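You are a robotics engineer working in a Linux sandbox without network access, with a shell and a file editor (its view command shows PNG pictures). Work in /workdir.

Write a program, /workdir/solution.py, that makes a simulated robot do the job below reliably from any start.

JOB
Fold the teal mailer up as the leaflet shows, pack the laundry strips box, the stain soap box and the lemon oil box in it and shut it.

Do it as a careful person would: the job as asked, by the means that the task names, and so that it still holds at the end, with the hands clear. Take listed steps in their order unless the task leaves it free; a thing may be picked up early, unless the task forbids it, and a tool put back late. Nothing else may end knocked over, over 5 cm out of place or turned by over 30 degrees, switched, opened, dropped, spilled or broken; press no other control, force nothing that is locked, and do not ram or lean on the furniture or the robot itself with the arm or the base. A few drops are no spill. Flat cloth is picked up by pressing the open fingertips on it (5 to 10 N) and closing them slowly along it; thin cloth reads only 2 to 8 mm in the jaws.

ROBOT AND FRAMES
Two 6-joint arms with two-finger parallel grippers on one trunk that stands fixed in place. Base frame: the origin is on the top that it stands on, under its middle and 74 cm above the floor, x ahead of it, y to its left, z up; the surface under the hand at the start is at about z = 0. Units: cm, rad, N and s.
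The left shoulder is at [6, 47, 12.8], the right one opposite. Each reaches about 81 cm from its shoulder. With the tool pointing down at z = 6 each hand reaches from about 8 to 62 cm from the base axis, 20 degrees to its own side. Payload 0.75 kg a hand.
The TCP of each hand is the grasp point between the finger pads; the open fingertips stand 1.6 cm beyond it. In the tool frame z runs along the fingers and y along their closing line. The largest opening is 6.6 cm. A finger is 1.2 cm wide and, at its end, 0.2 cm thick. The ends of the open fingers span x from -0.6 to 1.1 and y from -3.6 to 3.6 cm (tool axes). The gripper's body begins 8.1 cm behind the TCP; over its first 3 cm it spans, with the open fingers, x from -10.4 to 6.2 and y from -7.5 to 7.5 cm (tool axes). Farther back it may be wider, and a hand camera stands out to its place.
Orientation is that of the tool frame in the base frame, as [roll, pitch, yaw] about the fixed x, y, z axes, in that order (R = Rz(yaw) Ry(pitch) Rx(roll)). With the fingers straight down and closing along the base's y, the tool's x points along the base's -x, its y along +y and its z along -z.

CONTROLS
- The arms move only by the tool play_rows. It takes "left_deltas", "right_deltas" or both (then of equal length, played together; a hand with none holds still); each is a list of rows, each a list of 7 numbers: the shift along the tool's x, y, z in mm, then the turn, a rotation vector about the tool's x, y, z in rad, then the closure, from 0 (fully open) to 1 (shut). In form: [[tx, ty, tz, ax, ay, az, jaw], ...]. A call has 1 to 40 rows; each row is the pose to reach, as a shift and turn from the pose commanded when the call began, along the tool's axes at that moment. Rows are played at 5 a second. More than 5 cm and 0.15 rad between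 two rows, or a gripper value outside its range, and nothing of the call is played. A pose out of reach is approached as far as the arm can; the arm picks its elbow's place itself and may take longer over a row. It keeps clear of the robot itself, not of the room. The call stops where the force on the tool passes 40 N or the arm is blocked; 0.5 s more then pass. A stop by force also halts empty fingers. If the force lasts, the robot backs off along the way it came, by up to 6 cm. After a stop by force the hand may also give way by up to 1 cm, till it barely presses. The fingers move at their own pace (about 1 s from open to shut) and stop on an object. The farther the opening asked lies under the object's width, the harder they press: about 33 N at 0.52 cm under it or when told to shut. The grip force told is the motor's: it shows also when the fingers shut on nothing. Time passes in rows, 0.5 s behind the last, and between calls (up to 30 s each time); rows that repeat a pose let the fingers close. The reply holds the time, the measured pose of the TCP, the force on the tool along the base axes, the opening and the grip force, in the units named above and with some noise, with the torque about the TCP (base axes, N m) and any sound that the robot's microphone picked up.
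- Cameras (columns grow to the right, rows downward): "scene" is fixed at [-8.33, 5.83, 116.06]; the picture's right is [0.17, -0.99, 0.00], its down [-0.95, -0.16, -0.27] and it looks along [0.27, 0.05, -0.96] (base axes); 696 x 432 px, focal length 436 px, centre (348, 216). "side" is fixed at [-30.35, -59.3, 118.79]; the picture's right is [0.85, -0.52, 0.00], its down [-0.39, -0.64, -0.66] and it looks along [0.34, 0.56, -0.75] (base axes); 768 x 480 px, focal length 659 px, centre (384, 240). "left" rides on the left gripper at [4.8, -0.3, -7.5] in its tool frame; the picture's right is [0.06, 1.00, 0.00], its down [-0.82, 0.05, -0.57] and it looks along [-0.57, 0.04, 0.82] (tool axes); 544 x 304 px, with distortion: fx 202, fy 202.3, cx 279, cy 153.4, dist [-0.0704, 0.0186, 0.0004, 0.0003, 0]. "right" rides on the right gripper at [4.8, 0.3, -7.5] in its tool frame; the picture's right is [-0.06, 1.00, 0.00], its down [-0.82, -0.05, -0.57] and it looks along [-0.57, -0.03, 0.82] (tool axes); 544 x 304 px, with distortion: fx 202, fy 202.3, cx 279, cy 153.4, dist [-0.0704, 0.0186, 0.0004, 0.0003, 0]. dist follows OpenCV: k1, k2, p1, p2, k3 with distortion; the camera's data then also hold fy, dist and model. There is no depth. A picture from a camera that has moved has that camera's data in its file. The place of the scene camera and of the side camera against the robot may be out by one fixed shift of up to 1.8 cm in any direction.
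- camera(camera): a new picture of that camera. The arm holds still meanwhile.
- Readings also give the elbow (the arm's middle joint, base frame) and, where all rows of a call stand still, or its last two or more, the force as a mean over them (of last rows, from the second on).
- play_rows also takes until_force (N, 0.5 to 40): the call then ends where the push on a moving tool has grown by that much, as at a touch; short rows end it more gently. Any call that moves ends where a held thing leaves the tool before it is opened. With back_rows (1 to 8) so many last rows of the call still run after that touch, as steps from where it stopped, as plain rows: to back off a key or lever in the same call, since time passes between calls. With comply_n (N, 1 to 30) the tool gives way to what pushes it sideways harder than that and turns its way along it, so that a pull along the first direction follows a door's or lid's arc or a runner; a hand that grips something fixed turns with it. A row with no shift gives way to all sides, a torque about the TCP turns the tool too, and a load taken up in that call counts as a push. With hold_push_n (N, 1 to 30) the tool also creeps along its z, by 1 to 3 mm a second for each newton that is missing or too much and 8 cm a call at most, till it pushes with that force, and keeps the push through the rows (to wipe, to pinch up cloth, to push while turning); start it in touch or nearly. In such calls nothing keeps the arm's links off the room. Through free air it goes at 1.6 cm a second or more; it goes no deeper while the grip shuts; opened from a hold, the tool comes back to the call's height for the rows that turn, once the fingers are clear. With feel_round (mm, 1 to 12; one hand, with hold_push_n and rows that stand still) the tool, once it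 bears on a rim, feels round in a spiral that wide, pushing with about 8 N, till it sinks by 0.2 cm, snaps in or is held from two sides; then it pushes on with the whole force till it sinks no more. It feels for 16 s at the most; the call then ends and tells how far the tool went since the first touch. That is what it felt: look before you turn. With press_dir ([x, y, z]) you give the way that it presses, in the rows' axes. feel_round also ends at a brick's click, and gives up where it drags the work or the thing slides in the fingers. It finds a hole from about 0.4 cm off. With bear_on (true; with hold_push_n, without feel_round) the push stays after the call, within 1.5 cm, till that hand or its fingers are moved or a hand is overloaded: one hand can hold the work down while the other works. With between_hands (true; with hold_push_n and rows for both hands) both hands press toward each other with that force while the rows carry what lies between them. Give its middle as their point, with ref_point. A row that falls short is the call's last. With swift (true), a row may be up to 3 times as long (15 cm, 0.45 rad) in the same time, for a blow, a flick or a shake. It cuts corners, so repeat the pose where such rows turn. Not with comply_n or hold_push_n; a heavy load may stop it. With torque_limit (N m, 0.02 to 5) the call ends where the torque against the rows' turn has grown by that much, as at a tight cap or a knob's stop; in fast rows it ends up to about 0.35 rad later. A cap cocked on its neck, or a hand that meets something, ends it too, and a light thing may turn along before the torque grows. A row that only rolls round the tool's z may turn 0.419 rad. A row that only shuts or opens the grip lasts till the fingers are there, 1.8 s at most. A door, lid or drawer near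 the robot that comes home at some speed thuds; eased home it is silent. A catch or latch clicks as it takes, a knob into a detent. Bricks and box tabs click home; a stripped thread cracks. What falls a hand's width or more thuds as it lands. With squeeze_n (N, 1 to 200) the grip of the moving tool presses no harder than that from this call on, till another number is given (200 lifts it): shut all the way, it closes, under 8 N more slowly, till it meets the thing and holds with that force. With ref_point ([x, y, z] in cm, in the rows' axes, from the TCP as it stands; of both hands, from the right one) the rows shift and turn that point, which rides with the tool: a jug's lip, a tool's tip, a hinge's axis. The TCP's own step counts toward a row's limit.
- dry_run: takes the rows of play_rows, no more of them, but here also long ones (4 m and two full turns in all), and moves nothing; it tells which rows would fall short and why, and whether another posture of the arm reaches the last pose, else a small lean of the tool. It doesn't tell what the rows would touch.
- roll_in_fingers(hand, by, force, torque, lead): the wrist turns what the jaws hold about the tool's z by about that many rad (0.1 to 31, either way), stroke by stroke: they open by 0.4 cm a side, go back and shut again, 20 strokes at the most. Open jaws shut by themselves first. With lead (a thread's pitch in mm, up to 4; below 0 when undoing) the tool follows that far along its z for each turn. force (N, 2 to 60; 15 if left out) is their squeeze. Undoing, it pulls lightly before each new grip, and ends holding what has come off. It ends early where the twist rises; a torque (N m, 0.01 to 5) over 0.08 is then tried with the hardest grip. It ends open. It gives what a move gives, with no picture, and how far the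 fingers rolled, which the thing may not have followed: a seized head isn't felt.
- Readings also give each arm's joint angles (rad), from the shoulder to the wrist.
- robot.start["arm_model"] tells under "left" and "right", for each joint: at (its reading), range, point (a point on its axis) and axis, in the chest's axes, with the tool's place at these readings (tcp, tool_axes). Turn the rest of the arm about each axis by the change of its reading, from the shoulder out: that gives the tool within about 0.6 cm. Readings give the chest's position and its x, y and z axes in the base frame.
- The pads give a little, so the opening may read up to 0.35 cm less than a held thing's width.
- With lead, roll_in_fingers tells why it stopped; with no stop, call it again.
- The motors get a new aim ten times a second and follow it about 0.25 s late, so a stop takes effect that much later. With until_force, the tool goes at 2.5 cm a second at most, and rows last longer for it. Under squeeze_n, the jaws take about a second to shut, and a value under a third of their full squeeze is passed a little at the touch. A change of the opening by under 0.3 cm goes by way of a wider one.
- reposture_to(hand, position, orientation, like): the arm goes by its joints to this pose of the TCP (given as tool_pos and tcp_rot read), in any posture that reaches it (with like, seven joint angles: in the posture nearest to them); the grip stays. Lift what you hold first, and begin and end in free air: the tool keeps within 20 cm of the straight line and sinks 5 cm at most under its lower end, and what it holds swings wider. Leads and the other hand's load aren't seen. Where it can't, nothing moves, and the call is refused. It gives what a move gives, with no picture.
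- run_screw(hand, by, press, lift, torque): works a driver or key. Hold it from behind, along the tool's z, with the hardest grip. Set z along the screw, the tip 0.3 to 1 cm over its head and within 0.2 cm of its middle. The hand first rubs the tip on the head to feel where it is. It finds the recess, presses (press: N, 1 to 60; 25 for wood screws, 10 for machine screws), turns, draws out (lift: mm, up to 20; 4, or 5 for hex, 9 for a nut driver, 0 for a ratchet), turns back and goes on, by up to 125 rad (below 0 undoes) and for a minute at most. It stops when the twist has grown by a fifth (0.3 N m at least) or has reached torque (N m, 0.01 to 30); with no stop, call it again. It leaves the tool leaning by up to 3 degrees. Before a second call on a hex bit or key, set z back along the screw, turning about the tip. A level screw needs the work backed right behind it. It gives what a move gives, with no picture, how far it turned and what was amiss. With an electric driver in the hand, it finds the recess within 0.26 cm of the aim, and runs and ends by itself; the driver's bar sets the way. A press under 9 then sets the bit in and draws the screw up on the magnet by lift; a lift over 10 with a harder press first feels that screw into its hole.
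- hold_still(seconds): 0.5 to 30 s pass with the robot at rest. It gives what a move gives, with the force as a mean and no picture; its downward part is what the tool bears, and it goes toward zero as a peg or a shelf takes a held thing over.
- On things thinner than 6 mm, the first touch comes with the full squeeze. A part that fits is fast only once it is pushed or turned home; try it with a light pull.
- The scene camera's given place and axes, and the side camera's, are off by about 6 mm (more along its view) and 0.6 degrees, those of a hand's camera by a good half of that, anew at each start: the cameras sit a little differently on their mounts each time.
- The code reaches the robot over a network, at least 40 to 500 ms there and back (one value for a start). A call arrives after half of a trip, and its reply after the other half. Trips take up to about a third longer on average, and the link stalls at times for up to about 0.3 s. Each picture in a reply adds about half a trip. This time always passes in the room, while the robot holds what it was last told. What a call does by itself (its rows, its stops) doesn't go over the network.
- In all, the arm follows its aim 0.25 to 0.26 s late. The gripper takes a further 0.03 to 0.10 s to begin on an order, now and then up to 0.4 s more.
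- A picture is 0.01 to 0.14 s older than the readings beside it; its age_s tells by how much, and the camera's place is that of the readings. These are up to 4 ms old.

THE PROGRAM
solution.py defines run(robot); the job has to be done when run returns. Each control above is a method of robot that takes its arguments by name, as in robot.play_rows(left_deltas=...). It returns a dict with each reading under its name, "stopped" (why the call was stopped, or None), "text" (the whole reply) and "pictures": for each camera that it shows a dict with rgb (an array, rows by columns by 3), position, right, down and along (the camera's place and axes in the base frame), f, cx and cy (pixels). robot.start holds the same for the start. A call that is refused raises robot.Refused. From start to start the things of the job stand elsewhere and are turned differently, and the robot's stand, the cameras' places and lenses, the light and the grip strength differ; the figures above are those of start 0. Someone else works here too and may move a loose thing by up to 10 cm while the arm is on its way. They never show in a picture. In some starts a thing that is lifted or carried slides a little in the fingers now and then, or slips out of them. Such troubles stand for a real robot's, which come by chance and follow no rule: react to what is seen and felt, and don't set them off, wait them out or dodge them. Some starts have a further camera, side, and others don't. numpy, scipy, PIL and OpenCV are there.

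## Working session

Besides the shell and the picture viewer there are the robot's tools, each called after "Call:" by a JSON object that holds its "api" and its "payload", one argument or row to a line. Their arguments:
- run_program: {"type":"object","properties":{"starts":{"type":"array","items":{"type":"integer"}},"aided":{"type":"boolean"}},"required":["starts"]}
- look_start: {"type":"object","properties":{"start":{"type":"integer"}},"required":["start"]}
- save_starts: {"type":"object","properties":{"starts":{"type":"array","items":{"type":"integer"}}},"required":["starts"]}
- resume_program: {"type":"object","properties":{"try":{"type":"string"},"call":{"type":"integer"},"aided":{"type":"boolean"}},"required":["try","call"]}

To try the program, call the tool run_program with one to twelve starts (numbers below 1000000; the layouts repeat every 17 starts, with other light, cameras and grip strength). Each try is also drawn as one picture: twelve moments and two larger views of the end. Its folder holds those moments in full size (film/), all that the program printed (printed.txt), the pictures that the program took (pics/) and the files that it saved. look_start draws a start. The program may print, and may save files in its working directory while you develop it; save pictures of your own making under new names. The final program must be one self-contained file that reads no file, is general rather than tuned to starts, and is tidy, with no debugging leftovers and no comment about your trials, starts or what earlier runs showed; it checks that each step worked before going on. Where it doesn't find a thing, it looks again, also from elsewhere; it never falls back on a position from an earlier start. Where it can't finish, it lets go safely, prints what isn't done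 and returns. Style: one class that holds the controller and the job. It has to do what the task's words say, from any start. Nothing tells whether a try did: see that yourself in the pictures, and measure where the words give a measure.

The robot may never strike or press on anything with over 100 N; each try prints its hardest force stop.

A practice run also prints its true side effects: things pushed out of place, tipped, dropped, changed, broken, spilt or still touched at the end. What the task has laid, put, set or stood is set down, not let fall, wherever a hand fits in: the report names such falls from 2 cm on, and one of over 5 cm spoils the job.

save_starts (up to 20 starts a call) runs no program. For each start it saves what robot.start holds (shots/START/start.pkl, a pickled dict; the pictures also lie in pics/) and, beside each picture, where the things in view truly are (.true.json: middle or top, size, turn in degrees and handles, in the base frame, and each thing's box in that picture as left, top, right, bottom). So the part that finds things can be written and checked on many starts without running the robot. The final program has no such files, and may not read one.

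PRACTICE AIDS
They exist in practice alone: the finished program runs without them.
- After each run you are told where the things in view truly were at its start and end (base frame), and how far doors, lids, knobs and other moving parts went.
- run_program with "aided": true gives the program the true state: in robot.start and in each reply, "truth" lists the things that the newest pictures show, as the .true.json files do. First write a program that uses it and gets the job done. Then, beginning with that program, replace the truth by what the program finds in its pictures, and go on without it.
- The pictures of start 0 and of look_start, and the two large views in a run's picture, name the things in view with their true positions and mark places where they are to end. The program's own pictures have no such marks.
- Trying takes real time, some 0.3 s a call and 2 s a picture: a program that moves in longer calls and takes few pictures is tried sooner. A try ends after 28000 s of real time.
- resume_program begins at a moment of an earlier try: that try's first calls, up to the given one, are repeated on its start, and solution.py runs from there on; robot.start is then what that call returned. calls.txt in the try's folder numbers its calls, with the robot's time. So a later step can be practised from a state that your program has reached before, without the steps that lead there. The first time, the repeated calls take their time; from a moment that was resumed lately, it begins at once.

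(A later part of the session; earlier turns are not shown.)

```bash
cd /workdir; cat src/d_plan.py
```

```text
    # --------------------------------------------------------- choosing where and how to do a step

    def way(self, side, stages, card, dislike=0., first=8):
        """One way to do a step with the hand on that side, rated by its gap from `card` and the table.

        Its first stage is the pose at which the hand waits. Spheres before `first` may touch the card.
        """
        poses = dense(sum(stages, []), 3, 12)
        spheres = hand_spheres(*poses)
        gaps = np.minimum(card.query(spheres)[0], spheres[..., 2] + .6) - HAND_RADII
        return Way(self.hand_at[side], stages, poses, spheres, .7 + gaps[:, first:].min() / 2, dislike)

    def reach(self, way, places):
        """How comfortably a way can be run with the mailer at each of these places: 1 is ample."""
        points, rotations, _ = way.poses
        slack = inverse(way.hand, placed(points, places), turn(UP, places[:, 2])[:, None] @ rotations)[1]
        comfort = np.minimum(slack.min(-1).max(0) / 12, way.margin)
        good = comfort > -.5
        room = self.room_at(placed(way.spheres.reshape(-1, 3), places[good]))
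        comfort[good] = np.minimum(comfort[good], .3 + (room - np.resize(HAND_RADII, room.shape[1])).min(-1) / 4)
        return comfort

    def swept(self, way, place, back=0):
        """Centres of the arm's spheres all along a way, or along its way out if drawn `back`."""
        path = self.on_table([moved(pose, back=back) for pose in sum(way.stages, [])], place)
        return arm_spheres(way.hand, self.posture(way.hand, path)[0], dense(path)[2])[::2]

    def make_room(self, way):
        """Parks the other hand clear of a way."""
        self.park(OTHER[way.hand], np.concatenate([self.swept(way, self.place, back) for back in (0, 8)]))

    def plan(self, works, holds, shape, reluctance):
        """The best place for the mailer (None for where it is), working way and holding way."""
        places = np.r_[[self.place], self.stations]
        free = self.room_at(placed(np.unique(np.rint(shape / CELL), axis=0) * CELL, places)).min(-1)
        keep = np.r_[True, free[1:] > min(0, free.max() - 2)]
        places, free = places[keep], free[keep]
        cost = np.r_[0, reluctance + .01 * length(wrap(places[1:] - self.place) * (1, 1, .2))]
        comfort = np.minimum([self.reach(way, places) for way in works], np.minimum(1, .5 + free / 5))[:, None]
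        cost = cost + vec(*(way.dislike for way in works))[:, None, None]
        if holds:
            apart = [[gap_between(work.spheres, hold.spheres, HAND_RADII) / 2 if work.hand != hold.hand else -9
                      for hold in holds] for work in works]
            comfort = np.minimum(np.minimum(comfort, [self.reach(way, places) for way in holds]),
                                 np.array(apart)[..., None])
            cost = cost + vec(*(way.dislike for way in holds))[:, None]
        best, card = (-np.inf,), cKDTree(shape)
        for rank in np.argsort((cost - comfort).ravel())[:200]:
            work, hold, place = choice = np.unravel_index(rank, comfort.shape)
            if comfort[choice] - cost[choice] < best[0] + .03:
                break
            ways = [works[work]] + holds[hold:hold + 1]
            arms = [self.swept(way, places[place]) for way in ways]
            forearms = (np.concatenate(arms)[:, -5:] - places[place] * (1, 1, 0)) @ turn(UP, places[place, 2])
            exact = min(comfort[choice], (card.query(forearms)[0].min() - ARM_RADII[-1]) / 2,
                        gap_between(*arms, ARM_RADII) / 2 if holds else 1)
            best = max(best, (exact - cost[choice], exact, place, ways), key=lambda option: option[0])
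        _, exact, place, ways = best
        if exact < -.3:
            raise RuntimeError('the hands have no room for it')
        return places[place] if place else None, ways, exact

    def arrange(self, make):
        """Slides the mailer to where a step can be done. `make` gives the ways and the card's shape."""
        for slides in range(6):
            station, ways, _ = self.plan(*make(), .3 + .1 * slides)
            if station is None:
                return ways
            self.slide(station)
        raise InterruptedError('the mailer does not stay where it is put')

    def set_up(self, make, push=8):
        """Readies the mailer and both hands for a step and takes hold; gives the ways that were chosen."""
        work, *holds = ways = self.arrange(make)
        for way in ways:
            self.make_room(way)
        for way in ways[::-1]:
            self.approach(way.hand, self.on_table(sum(way.stages, [])))
        self.glance()
        for hold in holds:
            self.take_hold(hold, push)
        self.engaged.append(work.hand)
        return ways

    def take_hold(self, way, push):
        """Runs the second stage, pinches if the third is a pinch, and runs the third bearing down."""
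        _, reach, bear = way.stages[:3]
        self.engaged.append(way.hand)
        self.work(way.hand, reach, step=2)
        if bear[0][2] < reach[-1][2]:
            self.pinch(way.hand)
            self.work(way.hand, bear, push=push, step=.5)
        else:
            self.bear_down(way.hand, bear, push)

    def bear_down(self, hand, path, push):
        """Sets the fingertips down, then presses; tells how far above the path's end they met the card."""
        self.work(hand, path + [moved(path[-1], -.15 * UP)], step=.3)
        self.work(hand, path[-1:], push=push / 2)
        rise = UP * np.clip(forward(hand, self.joints(hand))[0] - self.on_table(path)[-1][0], -.6, .6)
        self.work(hand, [moved(path[-1], rise)], push=push)
        return rise

    def pinch(self, hand):
        self.jaws(hand, 0)
        if self.width(hand) < .08:
            raise InterruptedError('the fingers closed on nothing')

    # -------------------------------------------------------------------- ways to hold the mailer

    def presses(self, spots, shape, opening=0., leans=(0, 15, 30, 45)):
        """Ways to press on flat card with the fingertips; `spots` holds (side, u, v)."""
        ways, card = [], cKDTree(shape[shape[:, 2] > 1.2])
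        for (side, u, v), lean, roll in product(spots, leans, range(0, 360, 45)):
            for azimuth in (-50, 0, 50) if lean and not opening else (0,):
                if opening:
                    rotation = turn(UP, roll) @ turn(V, lean) @ tool(-UP, U)
                else:
                    rotation = tool(-slope(90 - side * (90 + azimuth), 90 - lean), slope(roll, 0))
                touch = vec(u, v, 2 * MID + .6 * sin(lean) * bool(opening)), rotation, opening
                ways.append(self.way(side, [[moved(touch, UP, back=10)], [moved(touch, UP)], [touch]], card,
                                     abs(lean) / 400, 2))
        return sorted(ways, key=lambda way: way.dislike - min(way.margin, 1))[:120]

    def pinches(self, side, pose, card, onward=(), dislike=0., last=()):
        """The way to pinch card at this pose and go on from there, with a last stage for later."""
        stages = [[moved(pose, back=8, opening=3.5)], [moved(pose, opening=3.5)], [pose, *onward], list(last)]
        return self.way(side, stages, card, dislike, 4)

    def scoop(self, at):
        """Stages that get the fingers round the front wall, even a low one, and the angle it then has."""
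        front = self.angle['front']
        entry = max(front, 46)
        edge = on_wall(front, FRONT_WALL) - np.interp(front, (30, 46), (.4, 0)) * outside(entry)
        depth = min(2.8, (edge[1] - 1.55) / sin(entry))
        return [[at(edge + 6 * along(entry) + (0, 2), entry, 3.2)],
                [at(edge + 1.5 * along(entry), entry, 3.2), at(edge - depth * along(entry), entry, 3.2),
                 at(on_wall(entry, 4.1), entry, np.interp(front, (30, 46), (1, 3.2)))]], entry

    def front_holds(self, sides, across, lowered=92):
        """Ways to pinch the front wall; a raised one is held at `lowered` and left upright at the end."""
        card, ways = cKDTree(self.card(without=['front', *product(['front ear'], SIDES)])), []
        for side, flip, slant in product(sides, SIDES, (20, 0, 35)):
            at = partial(section(vec(side * across, -HALF_V, 0), V, flip), slant=side * slant)
            stages, entry = self.scoop(at)
            first, held, last = (at(on_wall(angle, 4.1), angle)
                                 for angle in ((entry, lowered, 92) if entry > 70 else [entry] * 3))
            ways.append(self.way(side, stages + [[first, held], [last]], card, abs(slant - 20) / 400, 4))
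        return ways

    def wall_holds(self, sides):
        """Ways to pinch a finished side wall from above."""
        ways = []
        for side, flip, (v, slant) in product(sides, SIDES, ((-1.3, 25), (.5, 45), (-2, 10))):
            card = cKDTree(self.card(without=product(('outer', 'top', 'inner', 'front ear', 'back ear'), [side])))
            pose = section(vec(side * 9.95, v, 0), -side * U, flip)
            ways.append(self.pinches(side, pose(vec(0, 4.2), 90, slant=-side * slant), card))
        return ways

    def ear_holds(self, side):
        """Ways to pinch a back ear and stand the back wall upright with it."""
        card, ways = cKDTree(self.card(without=[('back ear', side)])), []
        for lean, flip in product((45, 30), SIDES):
            flat = (vec(side * 10.1, HALF_V + 4.2, MID + 3.4), tool(-slope(90, lean), -flip * UP), 0.)
            grip, *onward = (swung(flat, PANELS['back'][1], U, angle)
                             for angle in (*np.linspace(self.angle['back'], 82, 5), 92))
            ways.append(self.pinches(side, grip, card, onward[:-1], (45 - lean) / 150 + (flip < 0) / 10, onward[-1:]))
        return ways

    # ------------------------------------------------------------------------- sliding the mailer

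    def route(self, goal):
        """Places from the present one to the goal, along which the card keeps off everything else."""
        outline = self.card()[:len(EDGE)][EDGE_IS_CUT]

        def rated(stops):
            places = np.concatenate([np.linspace(a, b, int(length((b - a) * (1, 1, .35)) / 1.2) + 2)[1:]
                                     for a, b in zip(stops, stops[1:])])
            points = placed(outline, places)
            by_robot = (length(points[..., None, :2] - FEET[:, :2]) < FEET[:, 2] + 5).any(-1)
            crowding = np.maximum(3.2 - self.room_at(points), 0) ** 2 * np.where(by_robot, .2, 3)
            return crowding.max(-1).sum() + length(np.diff(stops, axis=0) * (1, 1, .35)).sum(), stops, places

        best = rated(np.linspace(self.place, self.place + wrap(goal - self.place), 4))
        for spread in np.geomspace(1.5, .15, 250):
            shares = np.r_[0, self.random.uniform(0, 1, 2), 0]
            best = min(best, rated(best[1] + np.outer(shares, spread * self.random.normal(0, (6, 6, 16)))),
                       key=lambda option: option[0])
        return np.r_[[self.place], best[2]]

    def slide(self, goal):
        """Slides the mailer toward the goal, as far as one hold of it allows, and looks where it is."""
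        route, push = self.route(goal), 0
        if self.latched:
            ways = self.wall_holds(self.latched)
        elif self.angle['front'] > 12:
            ways = self.front_holds(SIDES, 2.5) + self.front_holds(SIDES, -2.5) + self.front_holds(SIDES, 6)
        else:
            spots = [(side, u, v) for side in SIDES for u, v in ((0, 2), (0, 15), (6 * side, 2), (-6 * side, 2))]
            ways, push = self.presses(spots, self.card(), WIDE, (0, 20)), 8

        def rated(way):
            ends = [self.on_table([way.stages[0][0], way.stages[2][0]], place) for place in route]
            points, rotations = (np.array([[pose[part] for pose in end] for end in ends]) for part in (0, 1))
            slack = inverse(way.hand, points.swapaxes(0, 1), rotations.swapaxes(0, 1))[1].min(1)
            comfort = np.minimum(np.minimum.accumulate(slack, -1).max(0) / 12, self.reach(way, route))
            comfort = np.minimum.accumulate(np.minimum(comfort, 1))
            worth = np.where(comfort > .1, np.linspace(0, 2, len(route)), -9) + comfort - way.dislike
            return worth.max(), np.argmax(worth), way

        _, last, way = max(map(rated, ways), key=lambda option: option[0])
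        if not last:
            raise RuntimeError('neither hand can slide the mailer')
        path = self.on_table(sum(way.stages, []))
        path += [self.on_table(way.stages[2][-1:], place)[0] for place in route[1:last + 1]]
        joints = self.posture(way.hand, path + [moved(path[-1], back=8)])[0]
        self.park(OTHER[way.hand], arm_spheres(way.hand, joints, WIDE))
        self.approach(way.hand, path)
        self.glance()
        self.take_hold(way, push)
        point, rotation, opening = self.pose(way.hand)
        grip = [(self.unplaced(point), turn(UP, -self.place[2]) @ rotation, opening)]
        route = route[:last + 1] + np.linspace(self.place - route[0], np.zeros(3), last + 1)
        path = [self.on_table(grip, place)[0] for place in route]
        try:
            self.follow(way.hand, path, push)
        finally:
            point, rotation = forward(way.hand, self.joints(way.hand))[:2]
            self.place = route[np.argmin([length(pose[0] - point) + 5 * abs(pose[1] - rotation).max() for pose in path])]
        self.withdraw(way.hand)
        self.look()
```

```bash
cd /workdir; cat src/e_fold.py
```

```text
    # -------------------------------------------------------------------------------- the folding

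    def pursue(self, step, done, *unsure, tries=5):
        """Repeats a step until the pictures show that it has taken."""
        for attempt in range(tries):
            try:
                step(attempt)
                self.let_go()
                self.look(*unsure)
            except self.snags as snag:
                print(f'Starting the step afresh: {snag}')
                self.let_go()
                self.look_again(*unsure)
            if done():
                return
        raise RuntimeError(f'it did not take in {tries} tries')

    def survey(self):
        """Finds the blank, learns the robot's errors and the free room, and pulls the blank into the open."""
        view = self.find_blank()
        self.scene_eye = view['stand'][0]
        ahead = self.ahead = 1 if sin(self.place[2]) < 0 else -1
        self.note_bare_table([view])
        self.map_room(trusted=False)
        self.calibrate(3, (2.5, 1.8, 1.2, .7, .5))
        self.map_room()
        self.hand_at = dict(zip(SIDES, ('right', 'left')[::ahead]))
        self.stations = vec(*product(6 + ahead * np.arange(10, 42, 2.5), np.arange(-35, 36, 2.5),
                                     -90 * ahead + np.arange(-45, 46, 15)))
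        self.pursue(lambda _: self.arrange(self.prising), lambda: self.plan(*self.prising(), .8)[0] is None)
        self.calibrate(4, (1.5, 1, .7, .5))
        for name in BOXES:
            self.spot(name, [view for view, _ in self.survey_views[-3:] if view['camera'] == 'scene'])
        self.map_room()
        self.look()

    def prising(self, lean=2.5):
        """Ways to pinch the flat front wall between its edge and its face and to tip it up.

        The hand leans so that its outer finger reaches down to the table, beside the edge.
        """
        card, ways = self.card(), []
        tree = cKDTree(card)
        for side, u, flip in product(SIDES, (3, -3), SIDES):
            down = section(vec(u, -HALF_V, 0), V, flip)(vec(WIDE / 2 - FRONT_WALL - .3, 2 * MID), 90 - lean, WIDE)
            arc = [swung(down, PANELS['front'][1], U, -angle) for angle in range(0, 56, 11)]
            ways.append(self.way(side, [[moved(down, 9 * UP)], [down], arc], tree))
        return ways, [], card

    def span_front(self, hand, grip):
        """Pinches the flat front wall with the inner finger close to the crease, where it hinders least.

        Gives the pose of the pinch and a point on the crease.
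        """
        for left in range(4, -1, -1):
            self.work(hand, [moved(grip, .7 * UP)], step=2)
            grip = moved(grip, self.bear_down(hand, [grip], 14))
            self.jaws(hand, 5, squeeze=15)
            pinched = self.reading[hand + '_gripper_force'] > 7
            edge = self.unplaced(forward(hand, self.joints(hand))[0])[1] - self.width(hand) / 2 - .08
            if pinched and self.width(hand) > (6.15 if left > 1 else 5.7):
                return moved(grip, opening=5.), vec(0, edge + FRONT_WALL, MID)
            self.work(hand, [moved(grip, .6 * UP, opening=5.)])
            self.jaws(hand, WIDE)
            grip = moved(grip, V * (edge + WIDE / 2 - .15 - grip[0][1] if pinched else -.3))
        raise InterruptedError('the front wall was not pinched')

    def prise_front(self):
        """The flat blank offers no grip until its front wall stands off the table."""
        def step(attempt):
            (hand, (_, (down,), _), *_), = self.set_up(lambda: self.prising((2.5, 2.1, 2.9)[attempt % 3]))
            grip, hinge = self.span_front(hand, down)
            arc = [swung(grip, hinge, U, -angle) for angle in (1, 2, 3, 4.5, *range(6, 56, 3))]
            self.work(hand, arc, push=14)
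            self.work(hand, [moved(pose, .1 * UP) for pose in arc[:11:-1]])
            self.angle['front'] = 20.
            self.jaws(hand, WIDE)

        self.pursue(step, lambda: self.angle['front'] > 12, self.between('front', 0, 50), tries=10)

    def swinging(self):
        """Ways to swing the base up over the held lid by its front wall, which creases the back wall."""
        hinge, swings = PANELS['back'][1], np.linspace(0, 130, 24)
        bends = np.interp(swings, (0, 60, 95, 130), (max(self.angle['front'], 46), 20, -10, -30))
        flat = self.card({'back': 0})
        clouds = [flat]
        for swing, bend in zip(swings[::2], bends[::2]):
            moving = self.card({'front': bend}, ['back', 'lid', 'tuck', *product(('wing', 'back ear'), SIDES)])
            clouds.append(hinge + (moving - hinge) @ turn(U, swing))
        shape, ways = np.concatenate(clouds), []
        for side, u, flip, slant in product(SIDES, (2.5, -2.5), SIDES, (0, 15, 30)):
            at = partial(section(vec(u, -HALF_V, 0), V, flip), slant=side * slant)
            stages, entry = self.scoop(at)
            ways.append(self.way(side, stages + [
                [swung(at(on_wall(bend, 4.1), bend), hinge, U, -swing) for swing, bend in zip(swings, bends)],
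                [at(on_wall(angle, 4.1), angle) for angle in np.linspace(entry, 128, 18)]], cKDTree(flat), slant / 300))
        return ways, self.presses([(side, 5 * side, v) for side in SIDES for v in (19, 23)], shape), shape

    def raise_back(self):
        def step(attempt):
            if self.angle['back'] > 12:
                raise RuntimeError('the back wall stands half way')
            (hand, (_, scoop, swing, fold), *_), hold = self.set_up(self.swinging, 12)
            self.work(hand, scoop)
            self.pinch(hand)
            self.work(hand, swing + swing[:11:-1])
            self.withdraw(hold.hand, 16)
            self.angle['back'] = 50.
            self.work(hand, swing[12::-1] + fold + fold[:4:-1])
            self.angle['front'] = 63.

        self.pursue(step, lambda: self.angle['back'] > 35, self.between('back', 0, 75), self.between('front', 0, 90))

    def flattening(self, top):
        """Ways to push the front wall far inward with shut fingers, while the other hand holds the base."""
        first, card, ways = self.angle['front'] - 22, self.card(), []
        tree = cKDTree(self.card(without=['front', *product(['front ear'], SIDES)]))
        for side, flip, slant in product(SIDES, SIDES, (20, 10)):
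            pose = section(vec(side * 2.2, -HALF_V, 0), V, flip)
            arc = [pose(on_wall(angle, np.interp(angle, (90, 125), (4.8, 5.6)), .3), np.clip(angle - 30, 48, 85),
                        slant=side * slant) for angle in np.r_[np.linspace(first, 132, 14), np.linspace(135, top, 18)]]
            ways.append(self.way(side, [[moved(arc[0], (0, -3, 7))], [moved(arc[0], -2 * V)], arc], tree,
                                 (20 - slant) / 200))
        shape = np.concatenate([card] + [self.card({'front': angle}) for angle in (90, 120, 150)])
        return ways, self.presses([(side, 7 * side, 2.8) for side in SIDES], shape), card

    def raise_front(self):
        """Card springs back, so the wall is folded far over until it rests upright."""
        def step(attempt):
            (hand, (_, near, arc), *_), _ = self.set_up(lambda: self.flattening(174 + 3 * attempt), 16)
            self.work(hand, near + arc)
            self.work(hand, arc[:13:-3] + arc[13:3:-1] + [moved(arc[4], (0, -2, 2))])
            self.angle['front'] = 85.

        self.pursue(step, lambda: self.angle['front'] > 83, self.between('front', 40, 105),
                    *(self.between(('front ear', side), -55, 15) for side in SIDES), tries=4)

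    def sweeping(self, end, side, top):
        """Ways to sweep a corner ear round its crease with shut fingers."""
        sign, wall = (1, self.angle['back']) if end == 'back' else (-1, min(self.angle['front'], 78))
        up, inward = vec(0, sign * cos(wall), sin(wall)), vec(0, -sign * sin(wall), cos(wall))
        centre = vec(side * EAR_HINGE, sign * HALF_V, MID) + 3.2 * up
        card, ways = cKDTree(self.card(without=[(end + ' ear', side)])), []
        for flip in SIDES:
            arc = []
            for angle in np.linspace(-25 if end == 'back' else -65, top, 23):
                if end == 'back':
                    fingers = -slope(90 - side * (90 + np.interp(angle, (45, top), (-5, 65))),
                                     np.interp(angle, (10, 65, top), (38, 60, 52)))
                    camera = -UP
                else:
                    fingers = vec(-.2 * side, np.interp(angle, (60, top), (.35, 0)), -1)
                    camera = vec(.3 * side, 1, 0)
                arc.append((centre + 4.2 * (side * cos(angle) * U + sin(angle) * inward),
                            tool(fingers, flip * camera), 0.))
            away = [*arc[:-9:-1], moved(arc[-8], 3 * side * U), moved(arc[-8], (6 * side, 0, 3))]
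            ways.append(self.way(side, [[moved(arc[0], 3 * UP, back=7)], [moved(arc[0], back=4)] + arc + away],
                                 card, (flip < 0) / 10))
        holds = self.wall_holds([-side]) if -side in self.latched else self.front_holds([-side], 7, 92 if sign > 0 else wall)
        return ways, holds, self.card()

    def fold_ear(self, end, side):
        ear = end + ' ear', side

        def step(attempt):
            work, hold = self.set_up(lambda: self.sweeping(end, side, 170 + 3 * attempt))
            self.work(work.hand, work.stages[1], step=1.2)
            self.work(hold.hand, hold.stages[-1][-1:])
            self.angle[ear] = 83.

        self.pursue(step, lambda: self.angle[ear] > 68, self.between(ear, -55, 110), tries=4)

    def rolling(self, side):
        """Ways to raise a side wall and to roll its inner wall over the ears, down to the slots.

        A wall that is still straight is raised from below; one that has a roof is straddled.
        """
        pose = section(vec(side * HALF_U, -1.3, 0), -side * U, side)
        walls = list(product(('outer', 'top', 'inner'), [side]))
        raised, bent = self.angle[walls[0]], self.angle[walls[1]] + self.angle[walls[2]]

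        def lifting(outer):
            rolled = np.interp(outer, (15, 40), (0, 10))
            steep = max(outer + rolled, 64)
            point = (on_inner_wall(outer, rolled / 2, rolled, INNER_WALL) + .25 * outside(steep)
                     - np.interp(outer, (15, 45, 88), (2.6, 2.8, 4.2)) * along(steep))
            return pose(point, 40, np.interp(outer, (45, 88), (0, 5.5)), -1)

        def straddling(outer, rolled):
            point = .17 * outside(outer + rolled) + on_inner_wall(
                outer, np.interp(rolled, (12, 110, 150, 165, 180), (6, 104, 100, 85, 65)), rolled,
                np.interp(rolled, (30, 100, 125, 150), (2.5, 3.8, 3.8, 5.7)))
            across = point - np.minimum(on_wall(outer, 5.75, .2), (np.inf, point[1]))
            elevation = max(40, atan2(*across))
            return pose(point, elevation, max(length(across), 5.5 * (rolled <= 50)), -1,
                        -side * np.interp(elevation, (40, 65), (0, 25)))

        if bent < 55:
            rise = [lifting(outer) for outer in np.linspace(max(24, raised - 8), 88, 16)]
            stages, bent = [[moved(rise[0], (4 * side, 0, 5))], [moved(rise[0], 3.5 * side * U), rise[0]]], 12
        else:
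            rise = [straddling(outer, bent) for outer in np.linspace(raised, 90, 10)]
            wide = moved(rise[0], opening=WIDE)
            stages = [[moved(wide, back=8)], [wide]]
        stages += [rise, [straddling(90, rolled) for rolled in np.linspace(bent, 180, int(31 - bent / 6))]]
        holds = self.wall_holds([-side]) if -side in self.latched else self.ear_holds(-side)
        return ([self.way(side, stages, cKDTree(self.card({'back': 91}, walls)))], holds,
                np.r_[self.card(), self.card({'back': 91})])

    def fold_side(self, side):
        """Tilts the mailer to get a finger under the side, rolls it in and drags its tabs home."""
        walls = list(product(('outer', 'top', 'inner'), [side]))
        finished = {(name, side): angle for name, angle in FINISHED.items()}

        def step(attempt):
            for end in ('back', 'front') if self.angle[walls[0]] < 20 else ():
                if self.angle[end + ' ear', side] < 62:
                    self.fold_ear(end, side)
            (hand, (_, under, rise, roll), *_), hold = self.set_up(lambda: self.rolling(side), 6)
            self.angle['back'] = max(self.angle['back'], 80)
            self.glance()
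            held = self.pose(hold.hand)
            pivot, axis = placed(vec(-side * 10.4, 0, 0)[None], self.place)[0], turn(UP, self.place[2]) @ V
            tilts = [swung(held, pivot, axis, -side * tilt) for tilt in range(0, 13, 2)]
            if self.angle[walls[0]] < 25:
                self.follow(hold.hand, tilts, 6)
                self.work(hand, under)
                self.follow(hold.hand, tilts[::-1], 6)
            else:
                self.work(hand, under)
            self.clicked = False
            self.work(hand, rise)
            if hold.stages[3]:
                self.work(hold.hand, hold.stages[3], push=6)
            self.work(hand, roll)
            for squeeze in (8, 11, 14):
                if not self.clicked:
                    self.work(hand, [moved(roll[-1], (.5 + squeeze / 20) * UP, opening=1.3)], step=.4)
                    self.jaws(hand, 0, squeeze=squeeze)
                    self.work(hand, [moved(roll[-1], -.3 * UP, opening=0.)], push=1.4 * squeeze, step=.2)
            self.work(hand, [moved(roll[-1], opening=1.4)])
            self.jaws(hand, 3)
            self.angle.update(finished)

        loose = [dict(zip(walls, angles)) for angles in product(range(0, 91, 6), (5, 36, 50, 80), (0, 20, 45, 66))]
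        self.pursue(step, lambda: self.clicked and self.angle[walls[0]] > 80, [dict(zip(walls, FINISHED.values()))] + loose,
                    self.between('back', 40, 96), tries=4)
        self.latched.append(side)
        self.angle.update(finished)

    def on_lid(self, angle, pose, pushed=0.):
        """A pose on the lid of the flat blank, carried along to where the lid is at this angle.

        The back wall has some play, which is taken up as far as the lid is `pushed` forward (0 to 1).
        """
        angles = {**self.angle, 'lid': angle, 'back': pushed * 91 + (1 - pushed) * self.angle['back']}
        rotation, shift = (part[NAMES.index('lid')] for part in panel_frames(angles))
        return rotation @ pose[0] + shift, rotation @ pose[1], pose[2]

    def twisting(self, top):
        """Ways to pinch the tuck flap from the side and to twist it over its crease."""
        card, ways, hinge = cKDTree(self.card(without=['tuck'])), [], PANELS['tuck'][1]
        for side, flip in product(SIDES, SIDES):
            flat = hinge + (5.8 * side, 3.3, 0), tool(vec(-side * cos(40), -sin(40), 0), flip * V), 0.
            grip, *arc = (self.on_lid(self.angle['lid'], swung(flat, hinge, U, angle))
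                          for angle in np.linspace(self.angle['tuck'], top, 19))
            ways.append(self.pinches(side, grip, card, arc, (flip < 0) / 10))
        return ways, self.wall_holds(SIDES), self.card()

    def crease_tuck(self):
        def step(attempt):
            work, _ = self.set_up(lambda: self.twisting(136 + 4 * attempt))
            _, near, arc, _ = work.stages
            self.work(work.hand, near, step=2)
            self.pinch(work.hand)
            self.work(work.hand, arc, push=4)
            self.work(work.hand, arc[:9:-1])
            self.angle['tuck'] = 68.

        self.pursue(step, lambda: self.angle['tuck'] > 58, self.between('tuck', -10, 95), self.between('lid', -9, 15),
                    tries=4)

    def clamping(self, side):
        """Ways to fold a wing flat against the lid, with one finger behind the lid."""
        pose, arc = section(vec(side * WING_HINGE, LID_HINGE + 6, 0), -side * U, side), []
        for angle in np.linspace(-20, 180, 26):
            point = on_wall(angle, np.interp(angle, (0, 45, 90, 150), (3.4, 4.4, 4.6, 4.2)), .17)
            elevation = np.interp(angle, (10, 80), (-40, 0))
            opening = max(np.interp(angle, (20, 90, 110), (0, 5.6, 0)), (point[1] + .02) / cos(elevation))
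            arc.append(self.on_lid(self.angle['lid'] + np.interp(angle, (0, 25, 70, 120), (0, 6, 5, 0)),
                                   pose(point, elevation, opening, -1, 20 * side), np.clip(angle / 15, 0, 1)))
        card = self.card(without=[('wing', side)])
        way = self.way(side, [[moved(arc[0], back=7)], arc], cKDTree(card))
        return [way], self.wall_holds([-side]), self.card()

    def crease_wing(self, side):
        def step(_):
            work, _ = self.set_up(lambda: self.clamping(side), 10)
            self.work(work.hand, work.stages[1])
            self.jaws(work.hand, 0)
            self.jaws(work.hand, WIDE)
            self.angle['wing', side] = 95.

        self.pursue(step, lambda: self.angle['wing', side] > 82, self.between(('wing', side), -10, 115),
                    self.between('lid', -9, 15), self.between('tuck', 35, 85), tries=4)

    def closing(self):
        """Ways to straddle the edge between lid and tuck flap, to bend the flap in and to bring the lid down."""
        lid, tuck, card, ways = self.angle['lid'], self.angle['tuck'], self.card(), []
        tree = cKDTree(self.card(without=['lid', 'tuck', *product(['wing'], SIDES)]))
        for side, flip, slant in product(SIDES, SIDES, (20, 8)):
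            pose = section(vec(0, TUCK_HINGE, 0), -V, flip)

            def at(lid, tuck, opening=None, tip=0):
                across = vec(3.2, -.02) - on_wall(tuck, 3.2, .17)
                return self.on_lid(lid, pose(vec(3.2, -.02), atan2(*-across) - tip, opening or length(across), 1,
                                             -side * slant))

            wide = moved(at(lid, tuck), opening=WIDE)
            ways.append(self.way(side, [
                [moved(wide, back=8)],
                [wide] + [at(lid + 10 * share, tuck + (114 - tuck) * share) for share in np.linspace(0, 1, 10)],
                [at(angle, 114) for angle in np.linspace(lid + 10, 74, 14)],
                [at(74 + 6 * share, 114, 3.8 + 2.8 * min(1, 2 * share), 40 * share) for share in np.linspace(0, 1, 8)]
                + [at(angle, 114, WIDE, angle - 40) for angle in np.linspace(80, 92, 6)]], tree,
                (20 - slant) / 100 + (flip != side) / 10))
        return ways, [], card

    def shut_lid(self):
        def step(_):
            (hand, (_, bend, lower, press), *_), = self.set_up(self.closing)
            self.work(hand, bend + lower + press)
            self.work(hand, press[-1:], push=12)
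            self.follow(hand, [moved(self.pose(hand), 5 * UP)])
            self.angle.update({'lid': 90., 'tuck': 90.})

        self.pursue(step, lambda: self.angle['lid'] > 85, self.between('lid', -9, 93), self.between('tuck', 35, 95),
                    tries=4)
```

```bash
cd /workdir; cat src/f_pack.py; cat dev/debug.py
```

```text
    # -------------------------------------------------------------------------------- the packing

    def spot(self, name, views):
        """Finds a box near where it was last seen, else anywhere; tells whether it was found."""
        searches = [(self.boxes[name], 13)] if name in self.boxes else []
        for centre, span in searches + [(vec(10, 0), 45)]:
            box, score = max((self.find_box(name, [view], centre, span, .4, [BOARD_TOP]) for view in views),
                             key=lambda option: option[1])
            if score > .5:
                self.boxes[name] = box
                return True
        return False

    def seek(self, name):
        """Looks for a box with all cameras, from new places too while it doesn't show."""
        for attempt in range(6):
            if attempt:
                target = np.r_[self.boxes.get(name, self.place)[:2], 0]
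                hand = HANDS[(int(target[1] < 0) + attempt // 4) % 2]
                joints, _ = self.viewpoints(hand, target, (30, 40), (55, 75))
                self.transit(hand, self.random.choice(joints), WIDE)
            if self.spot(name, [self.shoot(camera) for camera in ('scene', *HANDS)]):
                return self.boxes[name]
        raise RuntimeError('the box was not found')

    @staticmethod
    def box_grip(name, x, y, yaw, floor, slant):
        """Pose that holds a box across its width, with the camera toward `yaw`."""
        size = BOXES[name][0]
        return (vec(x, y, floor + (.5 if BOXES[name][2] else .8)),
                tool(slope(yaw, slant - 90), slope(yaw, 0)), size[1])

    def pick_paths(self, name, box, slant):
        """Hovering and gripping pose over a box, both ways round."""
        grips = [self.box_grip(name, *box[:2], box[2] + half, box[3] - BOXES[name][0][2], slant) for half in (0, 180)]
        return [[moved(grip, rise * UP, opening=min(WIDE, grip[2] + 2.2)) for rise in (10, 0)] for grip in grips]

    def pick_path(self, hand, name, box, slant):
        """The easier way round to pick a box, and its slack."""
        return max(((path, self.posture(hand, path)[1]) for path in self.pick_paths(name, box, slant)),
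                   key=lambda option: option[1])

    def berth(self, name, u, slant):
        """Path down into the mailer; the outer boxes lean so that the hand keeps off the side walls."""
        size, _, lean = BOXES[name]
        level = self.box_grip(name, u, BOX_V, 90, 2 * MID + .05, slant)
        down = swung(level, vec(u - np.sign(lean) * size[1] / 2, 0, 2 * MID), V, -lean)
        return [[moved(level, (-u / 3, -2, 10.5))], [moved(down, (0, -.8, 8)), moved(down, 2.5 * UP)], [down]]

    def placing(self, name):
        card, ways = self.card(), []
        for side, slant in product(SIDES, (15, 28)):
            way = self.way(side, self.berth(name, BOXES[name][1], slant), cKDTree(card))
            slack = self.pick_path(way.hand, name, self.boxes[name], slant)[1]
            ways.append(way._replace(margin=min(way.margin, slack / 12)))
        return ways, [], card

    def in_mailer(self, box):
        """A box's u, v and its turn from the mailer's v axis."""
        u, v, _ = self.unplaced(box[:3])
        return vec(u, v, (box[2] - self.place[2]) % 180 - 90)

    def pack(self, name):
        size, u, _ = BOXES[name]

        def step(_):
            self.seek(name)
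            way, = self.arrange(lambda: self.placing(name))
            hand, slant = way.hand, 90 + np.degrees(np.arcsin(way.stages[0][0][1][2, 2]))
            self.make_room(way)
            for _ in range(3):
                path = self.pick_path(hand, name, self.boxes[name], slant)[0]
                self.approach(hand, path)
                view, guess = self.shoot(hand), self.boxes[name]
                box, score = self.find_box(name, [view], guess, 3, .12, (0, BOARD_TOP))
                if score > .5:
                    self.boxes[name] = box
                    break
                self.seek(name)
            else:
                raise InterruptedError('the box does not show under the hand')
            hover, grip = min(self.pick_paths(name, box, slant), key=lambda option: abs(option[0][1] - path[0][1]).sum())
            self.engaged.append(hand)
            self.follow(hand, [moved(grip, 4 * UP)], step=2)
            self.follow(hand, [grip], step=.8)
            self.jaws(hand, 0, squeeze=20)
            if abs(self.width(hand) - size[1] + .15) > .4:
                raise InterruptedError('the box is not square in the fingers')
            self.follow(hand, [moved(hover, opening=0.)], fragile=True)
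            self.carry(hand, name, slant)

        self.pursue(step, lambda: name in self.packed)

    def carry(self, hand, name, slant):
        size, u, lean = BOXES[name]
        if not lean:
            edges = [self.packed[other][0] - np.sign(BOXES[other][1]) * BOXES[other][0][1] / 2
                     for other in self.packed]
            u = np.mean(edges)
        (over,), near, down = ([moved(pose, opening=0.) for pose in stage] for stage in self.berth(name, u, slant))
        self.approach(hand, self.on_table([over] + near + down))
        self.glance()
        self.work(hand, near, fragile=True)
        self.work(hand, down, step=.5, fragile=True)
        self.jaws(hand, size[1] + (.8 if lean else .4))
        self.work(hand, [moved(pose, opening=self.opening[hand]) for pose in near[::-1]] + [moved(over, opening=WIDE)])
        self.engaged.remove(hand)
        self.glance()
        box, score = self.find_box(name, [self.shoot(hand)], placed(vec(u, BOX_V, 0)[None], self.place)[0], 3, .12,
                                   [2 * MID])
        if score > .4:
            self.packed[name] = self.in_mailer(box)

    # ------------------------------------------------------------------------------ the whole job

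    def steps(self):
        names = {1: 'right', -1: 'left'}
        return [('find the blank and pull it into the open', self.survey),
                ('lift the front wall off the table', self.prise_front),
                ('raise the back wall', self.raise_back),
                ('raise the front wall', self.raise_front),
                *((f'fold in the {names[side]} {end} ear', partial(self.fold_ear, end, side))
                  for side in SIDES for end in ('back', 'front')),
                *((f'fold the {names[side]} side wall', partial(self.fold_side, side)) for side in SIDES),
                *((f'pack the {name} box', partial(self.pack, name)) for name in BOXES),
                ('fold the tuck flap', self.crease_tuck),
                *((f'fold the {names[side]} wing', partial(self.crease_wing, side)) for side in SIDES),
                ('shut the lid', self.shut_lid)]

    def run(self):
        steps = self.steps()
        for number, (_, step) in enumerate(steps):
            try:
                step()
            except (RuntimeError, *self.snags) as failure:
                self.let_go()
                print(f'Stopped, since {failure}. Not done:', '; '.join(what for what, _ in steps[number:]))
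                return
        print('The mailer is folded, packed and shut.')


def run(robot):
    MailerJob(robot).run()
import sys, json, pickle, time, traceback, os, builtins
sys.path.insert(0,'/workdir/dev')
import importlib, job
from job import *
np.set_printoptions(precision=2,suppress=True,linewidth=170)
LONG={'front':'front wall','back':'back wall','lid':'lid','tuck':'tuck flap'}; SH={'front':'F','back':'B','lid':'Lid','tuck':'Tk'}
for s,n in((1,'right'),(-1,'left')):
    c=n[0].upper()
    for k,l,sh in(('outer','outer wall',c+'o'),('top','wall top',c+'t'),('inner','inner wall',c+'i'),('front ear','front ear','e'+c+'F'),('back ear','back ear','e'+c+'B'),('wing','lid wing','w'+c)):
        LONG[k,s]=f'{n} {l}'; SH[k,s]=sh
KEEP=('picture','camera','read')
class Debug(MailerJob):
    def __init__(s,robot,out='log.txt'):
        super().__init__(robot); s.n=0; s.T={}; s.out=open(out,'w'); s.records=[]; s.fresh={}; s.t0=time.process_time(); s.told={}; s.pics=[]; s.calls=[]
        job.print=s.log
        s.note(robot.start)
    def log(s,*a): builtins.print(s.n,*a,file=s.out,flush=True)
    def note(s,r):
        for t in r.get('truth') or []: s.T[t['name']]=t; s.fresh[t['name']]=t
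    def call(s,control,**k):
        try: r=super().call(control,**k)
        except s.robot.Refused as e: s.n+=1; s.log('  REFUSED',control,str(e)[:200]); raise
        s.n+=1; s.note(s.reading); s.calls.append(dict(n=s.n,control=control,reading={kk:v for kk,v in s.reading.items() if kk not in('pictures','text')},aim=dict(s.aim),place=s.place.copy(),errors=s.errors.copy()))
        if r: s.log('  STOP',control,r[:110],[v for kk,v in s.reading.items() if 'out of reach' in kk])
        if s.reading.get('heard'): s.log('  heard',s.reading['heard'])
        return r
    def shoot(s,camera):
        real=s.robot
        class Tap:
            def camera(_,camera):
                r=real.camera(camera=camera); s.note(r); return r
        s.robot=Tap()
        try: v=super().shoot(camera)
        finally: s.robot=real
        s.n+=1; v['n']=s.n
        s.pics.append(dict(n=s.n,camera=camera,read=v['read'],picture={k:x for k,x in v['picture'].items() if k!='rgb'},png=cv2.imencode('.png',v['picture']['rgb'])[1] if CFG.get('png') else None))
        return v
    def state(s): return dict(place=s.place.copy(),angle=dict(s.angle),errors=s.errors.copy())
    def report(s,tag):
        m=s.fresh.get('teal mailer') or s.T.get('teal mailer'); t=''
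        if m:
            d=vec(*m['centre'][:2],m['yaw'])-s.place; d[2]=wrap(d[2]); t=f" off {d[0]:.1f},{d[1]:.1f},{d[2]:.0f}"+(f" tilt {m['tilt']}" if m['tilt'] else '')
        out=[]
        for k,l in LONG.items():
            tr=s.fresh.get('teal mailer '+l); e=s.angle[k]
            if tr and (abs(tr['now']-e)>6 or abs(tr['now']-s.told.get(k,0))>6): out.append(f"{SH[k]}={e:.0f}/{tr['now']:.0f}"); s.told[k]=tr['now']
            elif not tr and abs(e-s.told.get(k,0))>8: out.append(f"{SH[k]}={e:.0f}"); s.told[k]=e
        s.log(tag,f"{s.place[0]:.1f},{s.place[1]:.1f},{s.place[2]:.0f}"+t,' '.join(out))
    def track(s,views,unsure=()):
        rec=dict(ns=[v['n'] for v in views],before=s.state(),unsure=unsure,truth=dict(s.fresh)); s.records.append(rec)
        try: super().track(views,unsure)
        finally:
            rec['after']=s.state(); s.report('look' if not s.engaged and len(s.watching)==2 else ' glance')
            if CFG.get('cheat'):
                for k,l in LONG.items():
                    tr=s.fresh.get('teal mailer '+l)
                    if tr and abs(tr['now']-s.angle[k])>CFG['cheat']: s.log('  CHEAT',SH[k],f"{s.angle[k]:.0f}->{tr['now']:.0f}"); s.angle[k]=tr['now']
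            s.fresh={}
    def fit(s,views,*a,learn=False,**k):
        rec=dict(ns=[v['n'] for v in views],before=s.state(),truth=dict(s.fresh),learn=True)
        r=super().fit(views,*a,learn=learn,**k)
        if learn:
            s.records.append(rec); rec['after']=s.state(); s.report(f'calib {r[0]} {r[1]:.2f}'); s.fresh={}
            if CFG.get('verbose'): s.log('  L',s.errors[:12],'\n    R',s.errors[12:24],'\n    S',s.errors[24:])
        return r
    def free_way(s,hand,*a,**k):
        r=super().free_way(hand,*a,**k)
        if r[1]>.3: s.log(f'  tight transit {hand} {-r[1]:.1f}')
        return r
    def plan(s,works,holds,*a):
        st,ways,ex=super().plan(works,holds,*a); p=s.place if st is None else st
        s.log('  plan','stay' if st is None else st,f'c{ex:.1f}',*[f"{w.hand}#{[id(x) for x in L].index(id(w))}/{len(L)} m{w.margin:.1f} r{s.reach(w,p[None])[0]:.1f}" for w,L in zip(ways,(works,holds))])
        return st,ways,ex
    def take_hold(s,way,push):
        super().take_hold(way,push); s.log('   hold',way.hand[0],way.stages[2][-1][0],way.stages[2][-1][1][:,2],'w',s.width(way.hand),'F',np.round(s.reading[way.hand+'_force']))
    def slide(s,goal):
        a=s.place; super().slide(goal); s.log('   slid',a,'->',s.place)
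    def follow(s,hand,path,push=0,*a,**k):
        super().follow(hand,path,push,*a,**k)
        if CFG.get('verbose'): s.ts(hand)
    def ts(s,hand,tag=''):
        M=turn(UP,s.place[2]); P,R=forward(hand,s.joints(hand))[:2]; a,Ra,_=s.pose(hand)
        s.log('   ',tag,hand[0],np.round((P-s.place*(1,1,0))@M,1),'err',np.round((P-a)@M,2),'r',np.round(Rotation.from_matrix(R@Ra.T).as_rotvec(degrees=True)@M,1),'F',np.round(vec(*s.reading[hand+'_force'])@M),'w',s.width(hand),'g',s.reading[hand+'_gripper_force'])
    def snap(s,name,*cams):
        ims=[cv2.resize(s.robot.camera(camera=c)['pictures'][c]['rgb'][...,::-1],(544,304)) for c in cams]; s.n+=len(cams); cv2.imwrite(name+'.png',np.hstack(ims))
    def find_box(s,name,views,centre,span,step,floors):
        b,sc=super().find_box(name,views,centre,span,step,floors); t=s.T.get(name+' box')
        if span<5 or CFG.get('verbose'): s.log('  box',name,views[0]['camera'],b,f'{sc:.2f}',*(('off',vec(*t['centre'][:2],t['yaw'],t['foot_top_z'][1])-b) if t else ()))
        return b,sc
    def save(s,name):
        d={k:v for k,v in s.__dict__.items() if k not in('robot','out','records','pics','calls','reading','survey_views','t0','snags')}
        if d['room'] is not None: d['room']=d['room'].astype(np.float16)
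        pickle.dump(d,open(name,'wb'))
    def load(s,name):
        s.__dict__.update(pickle.load(open(name,'rb'))); s.room=s.room.astype(float); s.room=np.pad(s.room,((0,0),(0,0),(0,ROOM_CELLS[2]-s.room.shape[2])),'edge'); s.ahead=1 if s.hand_at[1]=='right' else -1; s.scene_eye=vec(-8,6,116) if s.scene_eye is None else s.scene_eye
    def steps(s):
        def wrapped(i,what,f):
            def g():
                if i: s.save(f'cp{i:02d}.pkl')
                s.log(f'== {i} {what}  cpu {time.process_time()-s.t0:.0f}')
                f()
            return what,g
        L=[wrapped(i,*x) for i,x in enumerate(super().steps())]
        return L[CFG.get('first',0):CFG.get('last',99)+1]
CFG={}
def main(robot):
    CFG.clear(); CFG.update(json.load(open('/workdir/dev/cfg.json')))
    for job_ in CFG.pop('jobs',[]):
        run,n=job_['at']; t=[float(l.split()[1]) for l in open(f'/workdir/runs/{run}/calls.txt') if l.split()[0]==str(n)][0]
        if abs(t-robot.start['time_s'])<job_.get('tol',1.5): CFG.update(job_); CFG['load']=f"/workdir/runs/{run}/cp{job_['cp']:02d}.pkl"; CFG.setdefault('first',job_['cp']); CFG['n']=n
    b=Debug(robot)
    try:
        if CFG.get('load'): b.load(CFG['load']); b.n=CFG.get('n',b.n); b.look()
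        if CFG.get('exp'): exec(open(CFG['exp']).read(),dict(globals(),b=b))
        else: b.run()
        b.save(f"cp{min(CFG.get('last',98)+1,99):02d}.pkl")
    except Exception: b.log(traceback.format_exc()[-1500:])
    b.log(f'cpu {time.process_time()-b.t0:.0f}')
    pickle.dump((b.records,b.pics,b.calls),open('records.pkl','wb'))
```

```bash
cd /workdir; cat runs/068_start3/log.txt; echo; cat runs/068_start4/log.txt
```

```text
0 == 0 find the blank and pull it into the open  cpu 0
20 calib 1336 0.28 5.9,22.6,-77 off 0.6,0.3,-1 
20   plan [  28.5   27.5 -105. ] c0.7 left#5/8 m1.9 r0.9
24  glance 5.9,22.6,-77 off 0.6,0.3,-1 
28    hold l [0.  2.  0.3] [ 0.  0. -1.] w 6.61 F [ 1. -2.  2.]
35 look 23.6,26.3,-99 off 0.7,0.1,-0 
35    slid [  5.92  22.63 -77.46] -> [ 23.63  26.27 -98.7 ]
35   plan stay c0.4 left#5/8 m1.9 r1.0
40 look 23.6,26.2,-99 off 0.7,0.2,-0 
40   plan stay c0.4 left#5/8 m1.9 r1.0
64 calib 2081 0.30 23.7,26.3,-99 off 0.6,0.1,-0 
67 look 23.7,26.3,-99 off 0.6,0.1,-0 
67 == 1 lift the front wall off the table  cpu 11
67   plan [  28.5   27.5 -105. ] c0.7 left#4/8 m1.9 r0.9
71  glance 23.7,26.3,-99 off 0.6,0.1,-0 
75    hold l [0.  2.  0.3] [ 0.  0. -1.] w 6.6 F [1. 0. 2.]
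81 look 27.6,26.5,-100 off 0.6,0.1,-1 
81    slid [ 23.7   26.26 -98.53] -> [  27.6    26.48 -100.25]
81   plan stay c0.9 left#5/8 m1.9 r1.1
85  glance 27.6,26.5,-100 off 0.6,0.1,-1 
100 look 27.6,26.4,-100 off 0.5,0.1,-1 F=22/23
100 == 2 raise the back wall  cpu 14
100   plan [  21.    22.5 -105. ] c0.4 left#12/24 m2.3 r0.9 right#51/120 m1.4 r0.6
100 Stopped, since neither hand can slide the mailer. Not done: raise the back wall; raise the front wall; fold in the right back ear; fold in the right front ear; fold in the left back ear; fold in the left front ear; fold the right side wall; fold the left side wall; pack the laundry strips box; pack the stain soap box; pack the lemon oil box; fold the tuck flap; fold the right wing; fold the left wing; shut the lid
100 cpu 17

0 == 0 find the blank and pull it into the open  cpu 0
21 calib 1474 0.26 10.2,23.1,-63 off -0.2,0.0,-1 
21   plan [  26.    22.5 -105. ] c1.0 left#4/8 m1.9 r1.5
27  glance 10.2,23.1,-63 off -0.2,0.0,-1 
31    hold l [0.  2.  0.3] [ 0.  0. -1.] w 6.53 F [-1.  1.  8.]
34   tight transit right -0.7
40 look 18.2,18.7,-68 off -0.1,-0.1,-1 
40    slid [ 10.16  23.05 -63.41] -> [ 18.24  18.69 -67.94]
40   plan [  26.    22.5 -105. ] c1.0 left#4/8 m1.9 r1.5
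45  glance 18.3,18.5,-68 off -0.2,0.1,-1 
49    hold l [0.  2.  0.3] [ 0.  0. -1.] w 6.61 F [ 0.  1. 12.]
56 look 20.8,20.2,-83 off 1.9,-0.7,13 
56    slid [ 18.24  18.69 -67.94] -> [ 20.85  20.17 -82.57]
56   plan [  26.    22.5 -105. ] c1.0 left#4/8 m1.9 r1.5
61  glance 22.8,19.6,-69 off -0.1,-0.1,-1 
61 Starting the step afresh: the mailer has moved
66 look 22.8,19.6,-69 off -0.1,-0.1,-1 
66   plan [  26.    22.5 -105. ] c1.0 left#4/8 m1.9 r1.5
66   plan [  26.    22.5 -105. ] c1.0 left#4/8 m1.9 r1.5
70  glance 22.9,19.6,-69 off -0.2,-0.1,-1 
74    hold l [0.  2.  0.3] [ 0.  0. -1.] w 6.58 F [-0.  1. 16.]
81 look 23.4,19.8,-68 off -0.1,-0.1,-1 
81    slid [ 22.81  19.62 -69.3 ] -> [ 23.38  19.84 -68.19]
81   plan [  26.    22.5 -105. ] c1.0 left#4/8 m1.9 r1.5
86  glance 23.4,19.8,-68 off -0.1,-0.1,-1 
90    hold l [0.  2.  0.3] [ 0.  0. -1.] w 6.58 F [ 1. -1. 13.]
97 look 22.0,26.3,-84 off 1.4,-6.9,14 
97    slid [ 23.38  19.84 -68.19] -> [ 21.98  26.32 -84.09]
97   plan [  26.    22.5 -105. ] c1.0 left#4/8 m1.9 r1.5
97   tight transit right -0.4
104  glance 23.5,19.6,-70 off -0.1,-0.2,-0 
104 Starting the step afresh: the mailer has moved
111 look 23.5,19.6,-70 off -0.1,-0.2,-0 
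111   plan [  26.    22.5 -105. ] c1.0 left#4/8 m1.9 r1.5
111   plan [  26.    22.5 -105. ] c1.0 left#4/8 m1.9 r1.5
115  glance 23.6,19.6,-70 off -0.2,-0.2,-0 
119    hold l [0.  2.  0.3] [ 0.  0. -1.] w 6.59 F [-1. -1. 19.]
126 look 23.9,19.4,-69 off -0.1,-0.3,-1 
126    slid [ 23.53  19.65 -69.76] -> [ 23.9   19.37 -69.13]
126   plan [  26.    22.5 -105. ] c1.0 left#4/8 m1.9 r1.5
131  glance 24.0,19.3,-69 off -0.2,-0.2,-1 
135    hold l [0.  2.  0.3] [ 0.  0. -1.] w 6.59 F [ 1. -1. 14.]
142 look 21.6,21.5,-85 off 2.4,-2.1,16 
142    slid [ 23.9   19.37 -69.13] -> [ 21.64  21.47 -85.07]
142   plan [  26.    22.5 -105. ] c1.0 left#4/8 m1.9 r1.5
146  glance 24.2,19.5,-69 off -0.2,-0.1,-0 
146 Starting the step afresh: the mailer has moved
151 look 24.2,19.5,-69 off -0.2,-0.1,-0 
151   plan [  26.    22.5 -105. ] c1.0 left#4/8 m1.9 r1.5
151   plan [  26.    22.5 -105. ] c1.0 left#4/8 m1.9 r1.5
155  glance 24.2,19.5,-69 off -0.2,-0.1,-0 
159    hold l [0.  2.  0.3] [ 0.  0. -1.] w 6.58 F [ 0. -2. 14.]
166 look 24.6,25.5,-92 off -0.3,-5.9,23 
166    slid [ 24.16  19.54 -68.61] -> [ 24.57  25.48 -92.48]
166   plan [  26.    22.5 -105. ] c1.0 left#4/8 m1.9 r1.5
170  glance 24.4,19.7,-68 off -0.1,-0.1,-1 
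170 Starting the step afresh: the mailer has moved
175 look 24.4,19.7,-68 off -0.1,-0.1,-1 
175   plan [  26.    22.5 -105. ] c1.0 left#4/8 m1.9 r1.5
175   plan [  26.    22.5 -105. ] c1.0 left#4/8 m1.9 r1.5
179  glance 24.5,19.7,-68 off -0.2,-0.1,-1 
183    hold l [0.  2.  0.3] [ 0.  0. -1.] w 6.61 F [-0.  1. 17.]
190 look 28.1,20.6,-76 off -0.1,-0.3,-1 
190    slid [ 24.4   19.75 -68.13] -> [ 28.11  20.6  -76.02]
190   plan [  26.    22.5 -105. ] c1.0 left#4/8 m1.9 r1.5
195  glance 28.1,20.5,-76 off -0.1,-0.2,-1 
199    hold l [0.  2.  0.3] [ 0.  0. -1.] w 6.61 F [ 0. -1. 10.]
207 look 26.3,22.1,-79 off -0.1,-0.3,-1 
207    slid [ 28.11  20.6  -76.02] -> [ 26.28  22.07 -79.07]
207   plan [  26.    22.5 -105. ] c1.0 left#4/8 m1.9 r1.5
214  glance 26.3,22.0,-79 off -0.1,-0.2,-1 
218    hold l [0.  2.  0.3] [ 0.  0. -1.] w 6.61 F [-1.  0. 15.]
224 look 26.6,22.6,-80 off -0.1,-0.2,-1 
224    slid [ 26.28  22.07 -79.07] -> [ 26.64  22.59 -80.14]
224   plan [  26.    22.5 -105. ] c1.0 left#4/8 m1.9 r1.5
228  glance 26.6,22.6,-80 off -0.1,-0.2,-1 eRB=-6/0
232    hold l [0.  2.  0.3] [ 0.  0. -1.] w 6.61 F [-1.  2. 18.]
238 look 25.8,22.9,-81 off -0.1,-0.1,-1 
238    slid [ 26.64  22.59 -80.14] -> [ 25.79  22.93 -81.04]
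238   plan [  26.    22.5 -105. ] c1.0 left#4/8 m1.9 r1.5
242  glance 25.8,23.0,-81 off -0.1,-0.2,-1 eRB=-6/0
246    hold l [0.  2.  0.3] [ 0.  0. -1.] w 6.61 F [ 0.  0. 16.]
255 look 26.8,22.3,-84 off -0.1,-0.2,-0 
255    slid [ 25.79  22.93 -81.04] -> [ 26.76  22.34 -83.72]
255   plan [  26.    22.5 -105. ] c1.0 left#4/8 m1.9 r1.5
260  glance 26.8,22.3,-84 off -0.1,-0.2,-0 eRB=-7/0
264    hold l [0.  2.  0.3] [ 0.  0. -1.] w 6.61 F [-0.  1. 15.]
270 look 26.5,22.8,-84 off -0.2,-0.2,-1 
270    slid [ 26.76  22.34 -83.72] -> [ 26.46  22.79 -84.24]
270 Starting the step afresh: the mailer does not stay where it is put
275 look 26.5,22.8,-84 off -0.2,-0.2,-1 
275   plan [  26.    22.5 -105. ] c1.0 left#4/8 m1.9 r1.5
275 Stopped, since it did not take in 5 tries. Not done: find the blank and pull it into the open; lift the front wall off the table; raise the back wall; raise the front wall; fold in the right back ear; fold in the right front ear; fold in the left back ear; fold in the left front ear; fold the right side wall; fold the left side wall; pack the laundry strips box; pack the stain soap box; pack the lemon oil box; fold the tuck flap; fold the right wing; fold the left wing; shut the lid
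275 cpu 38
```

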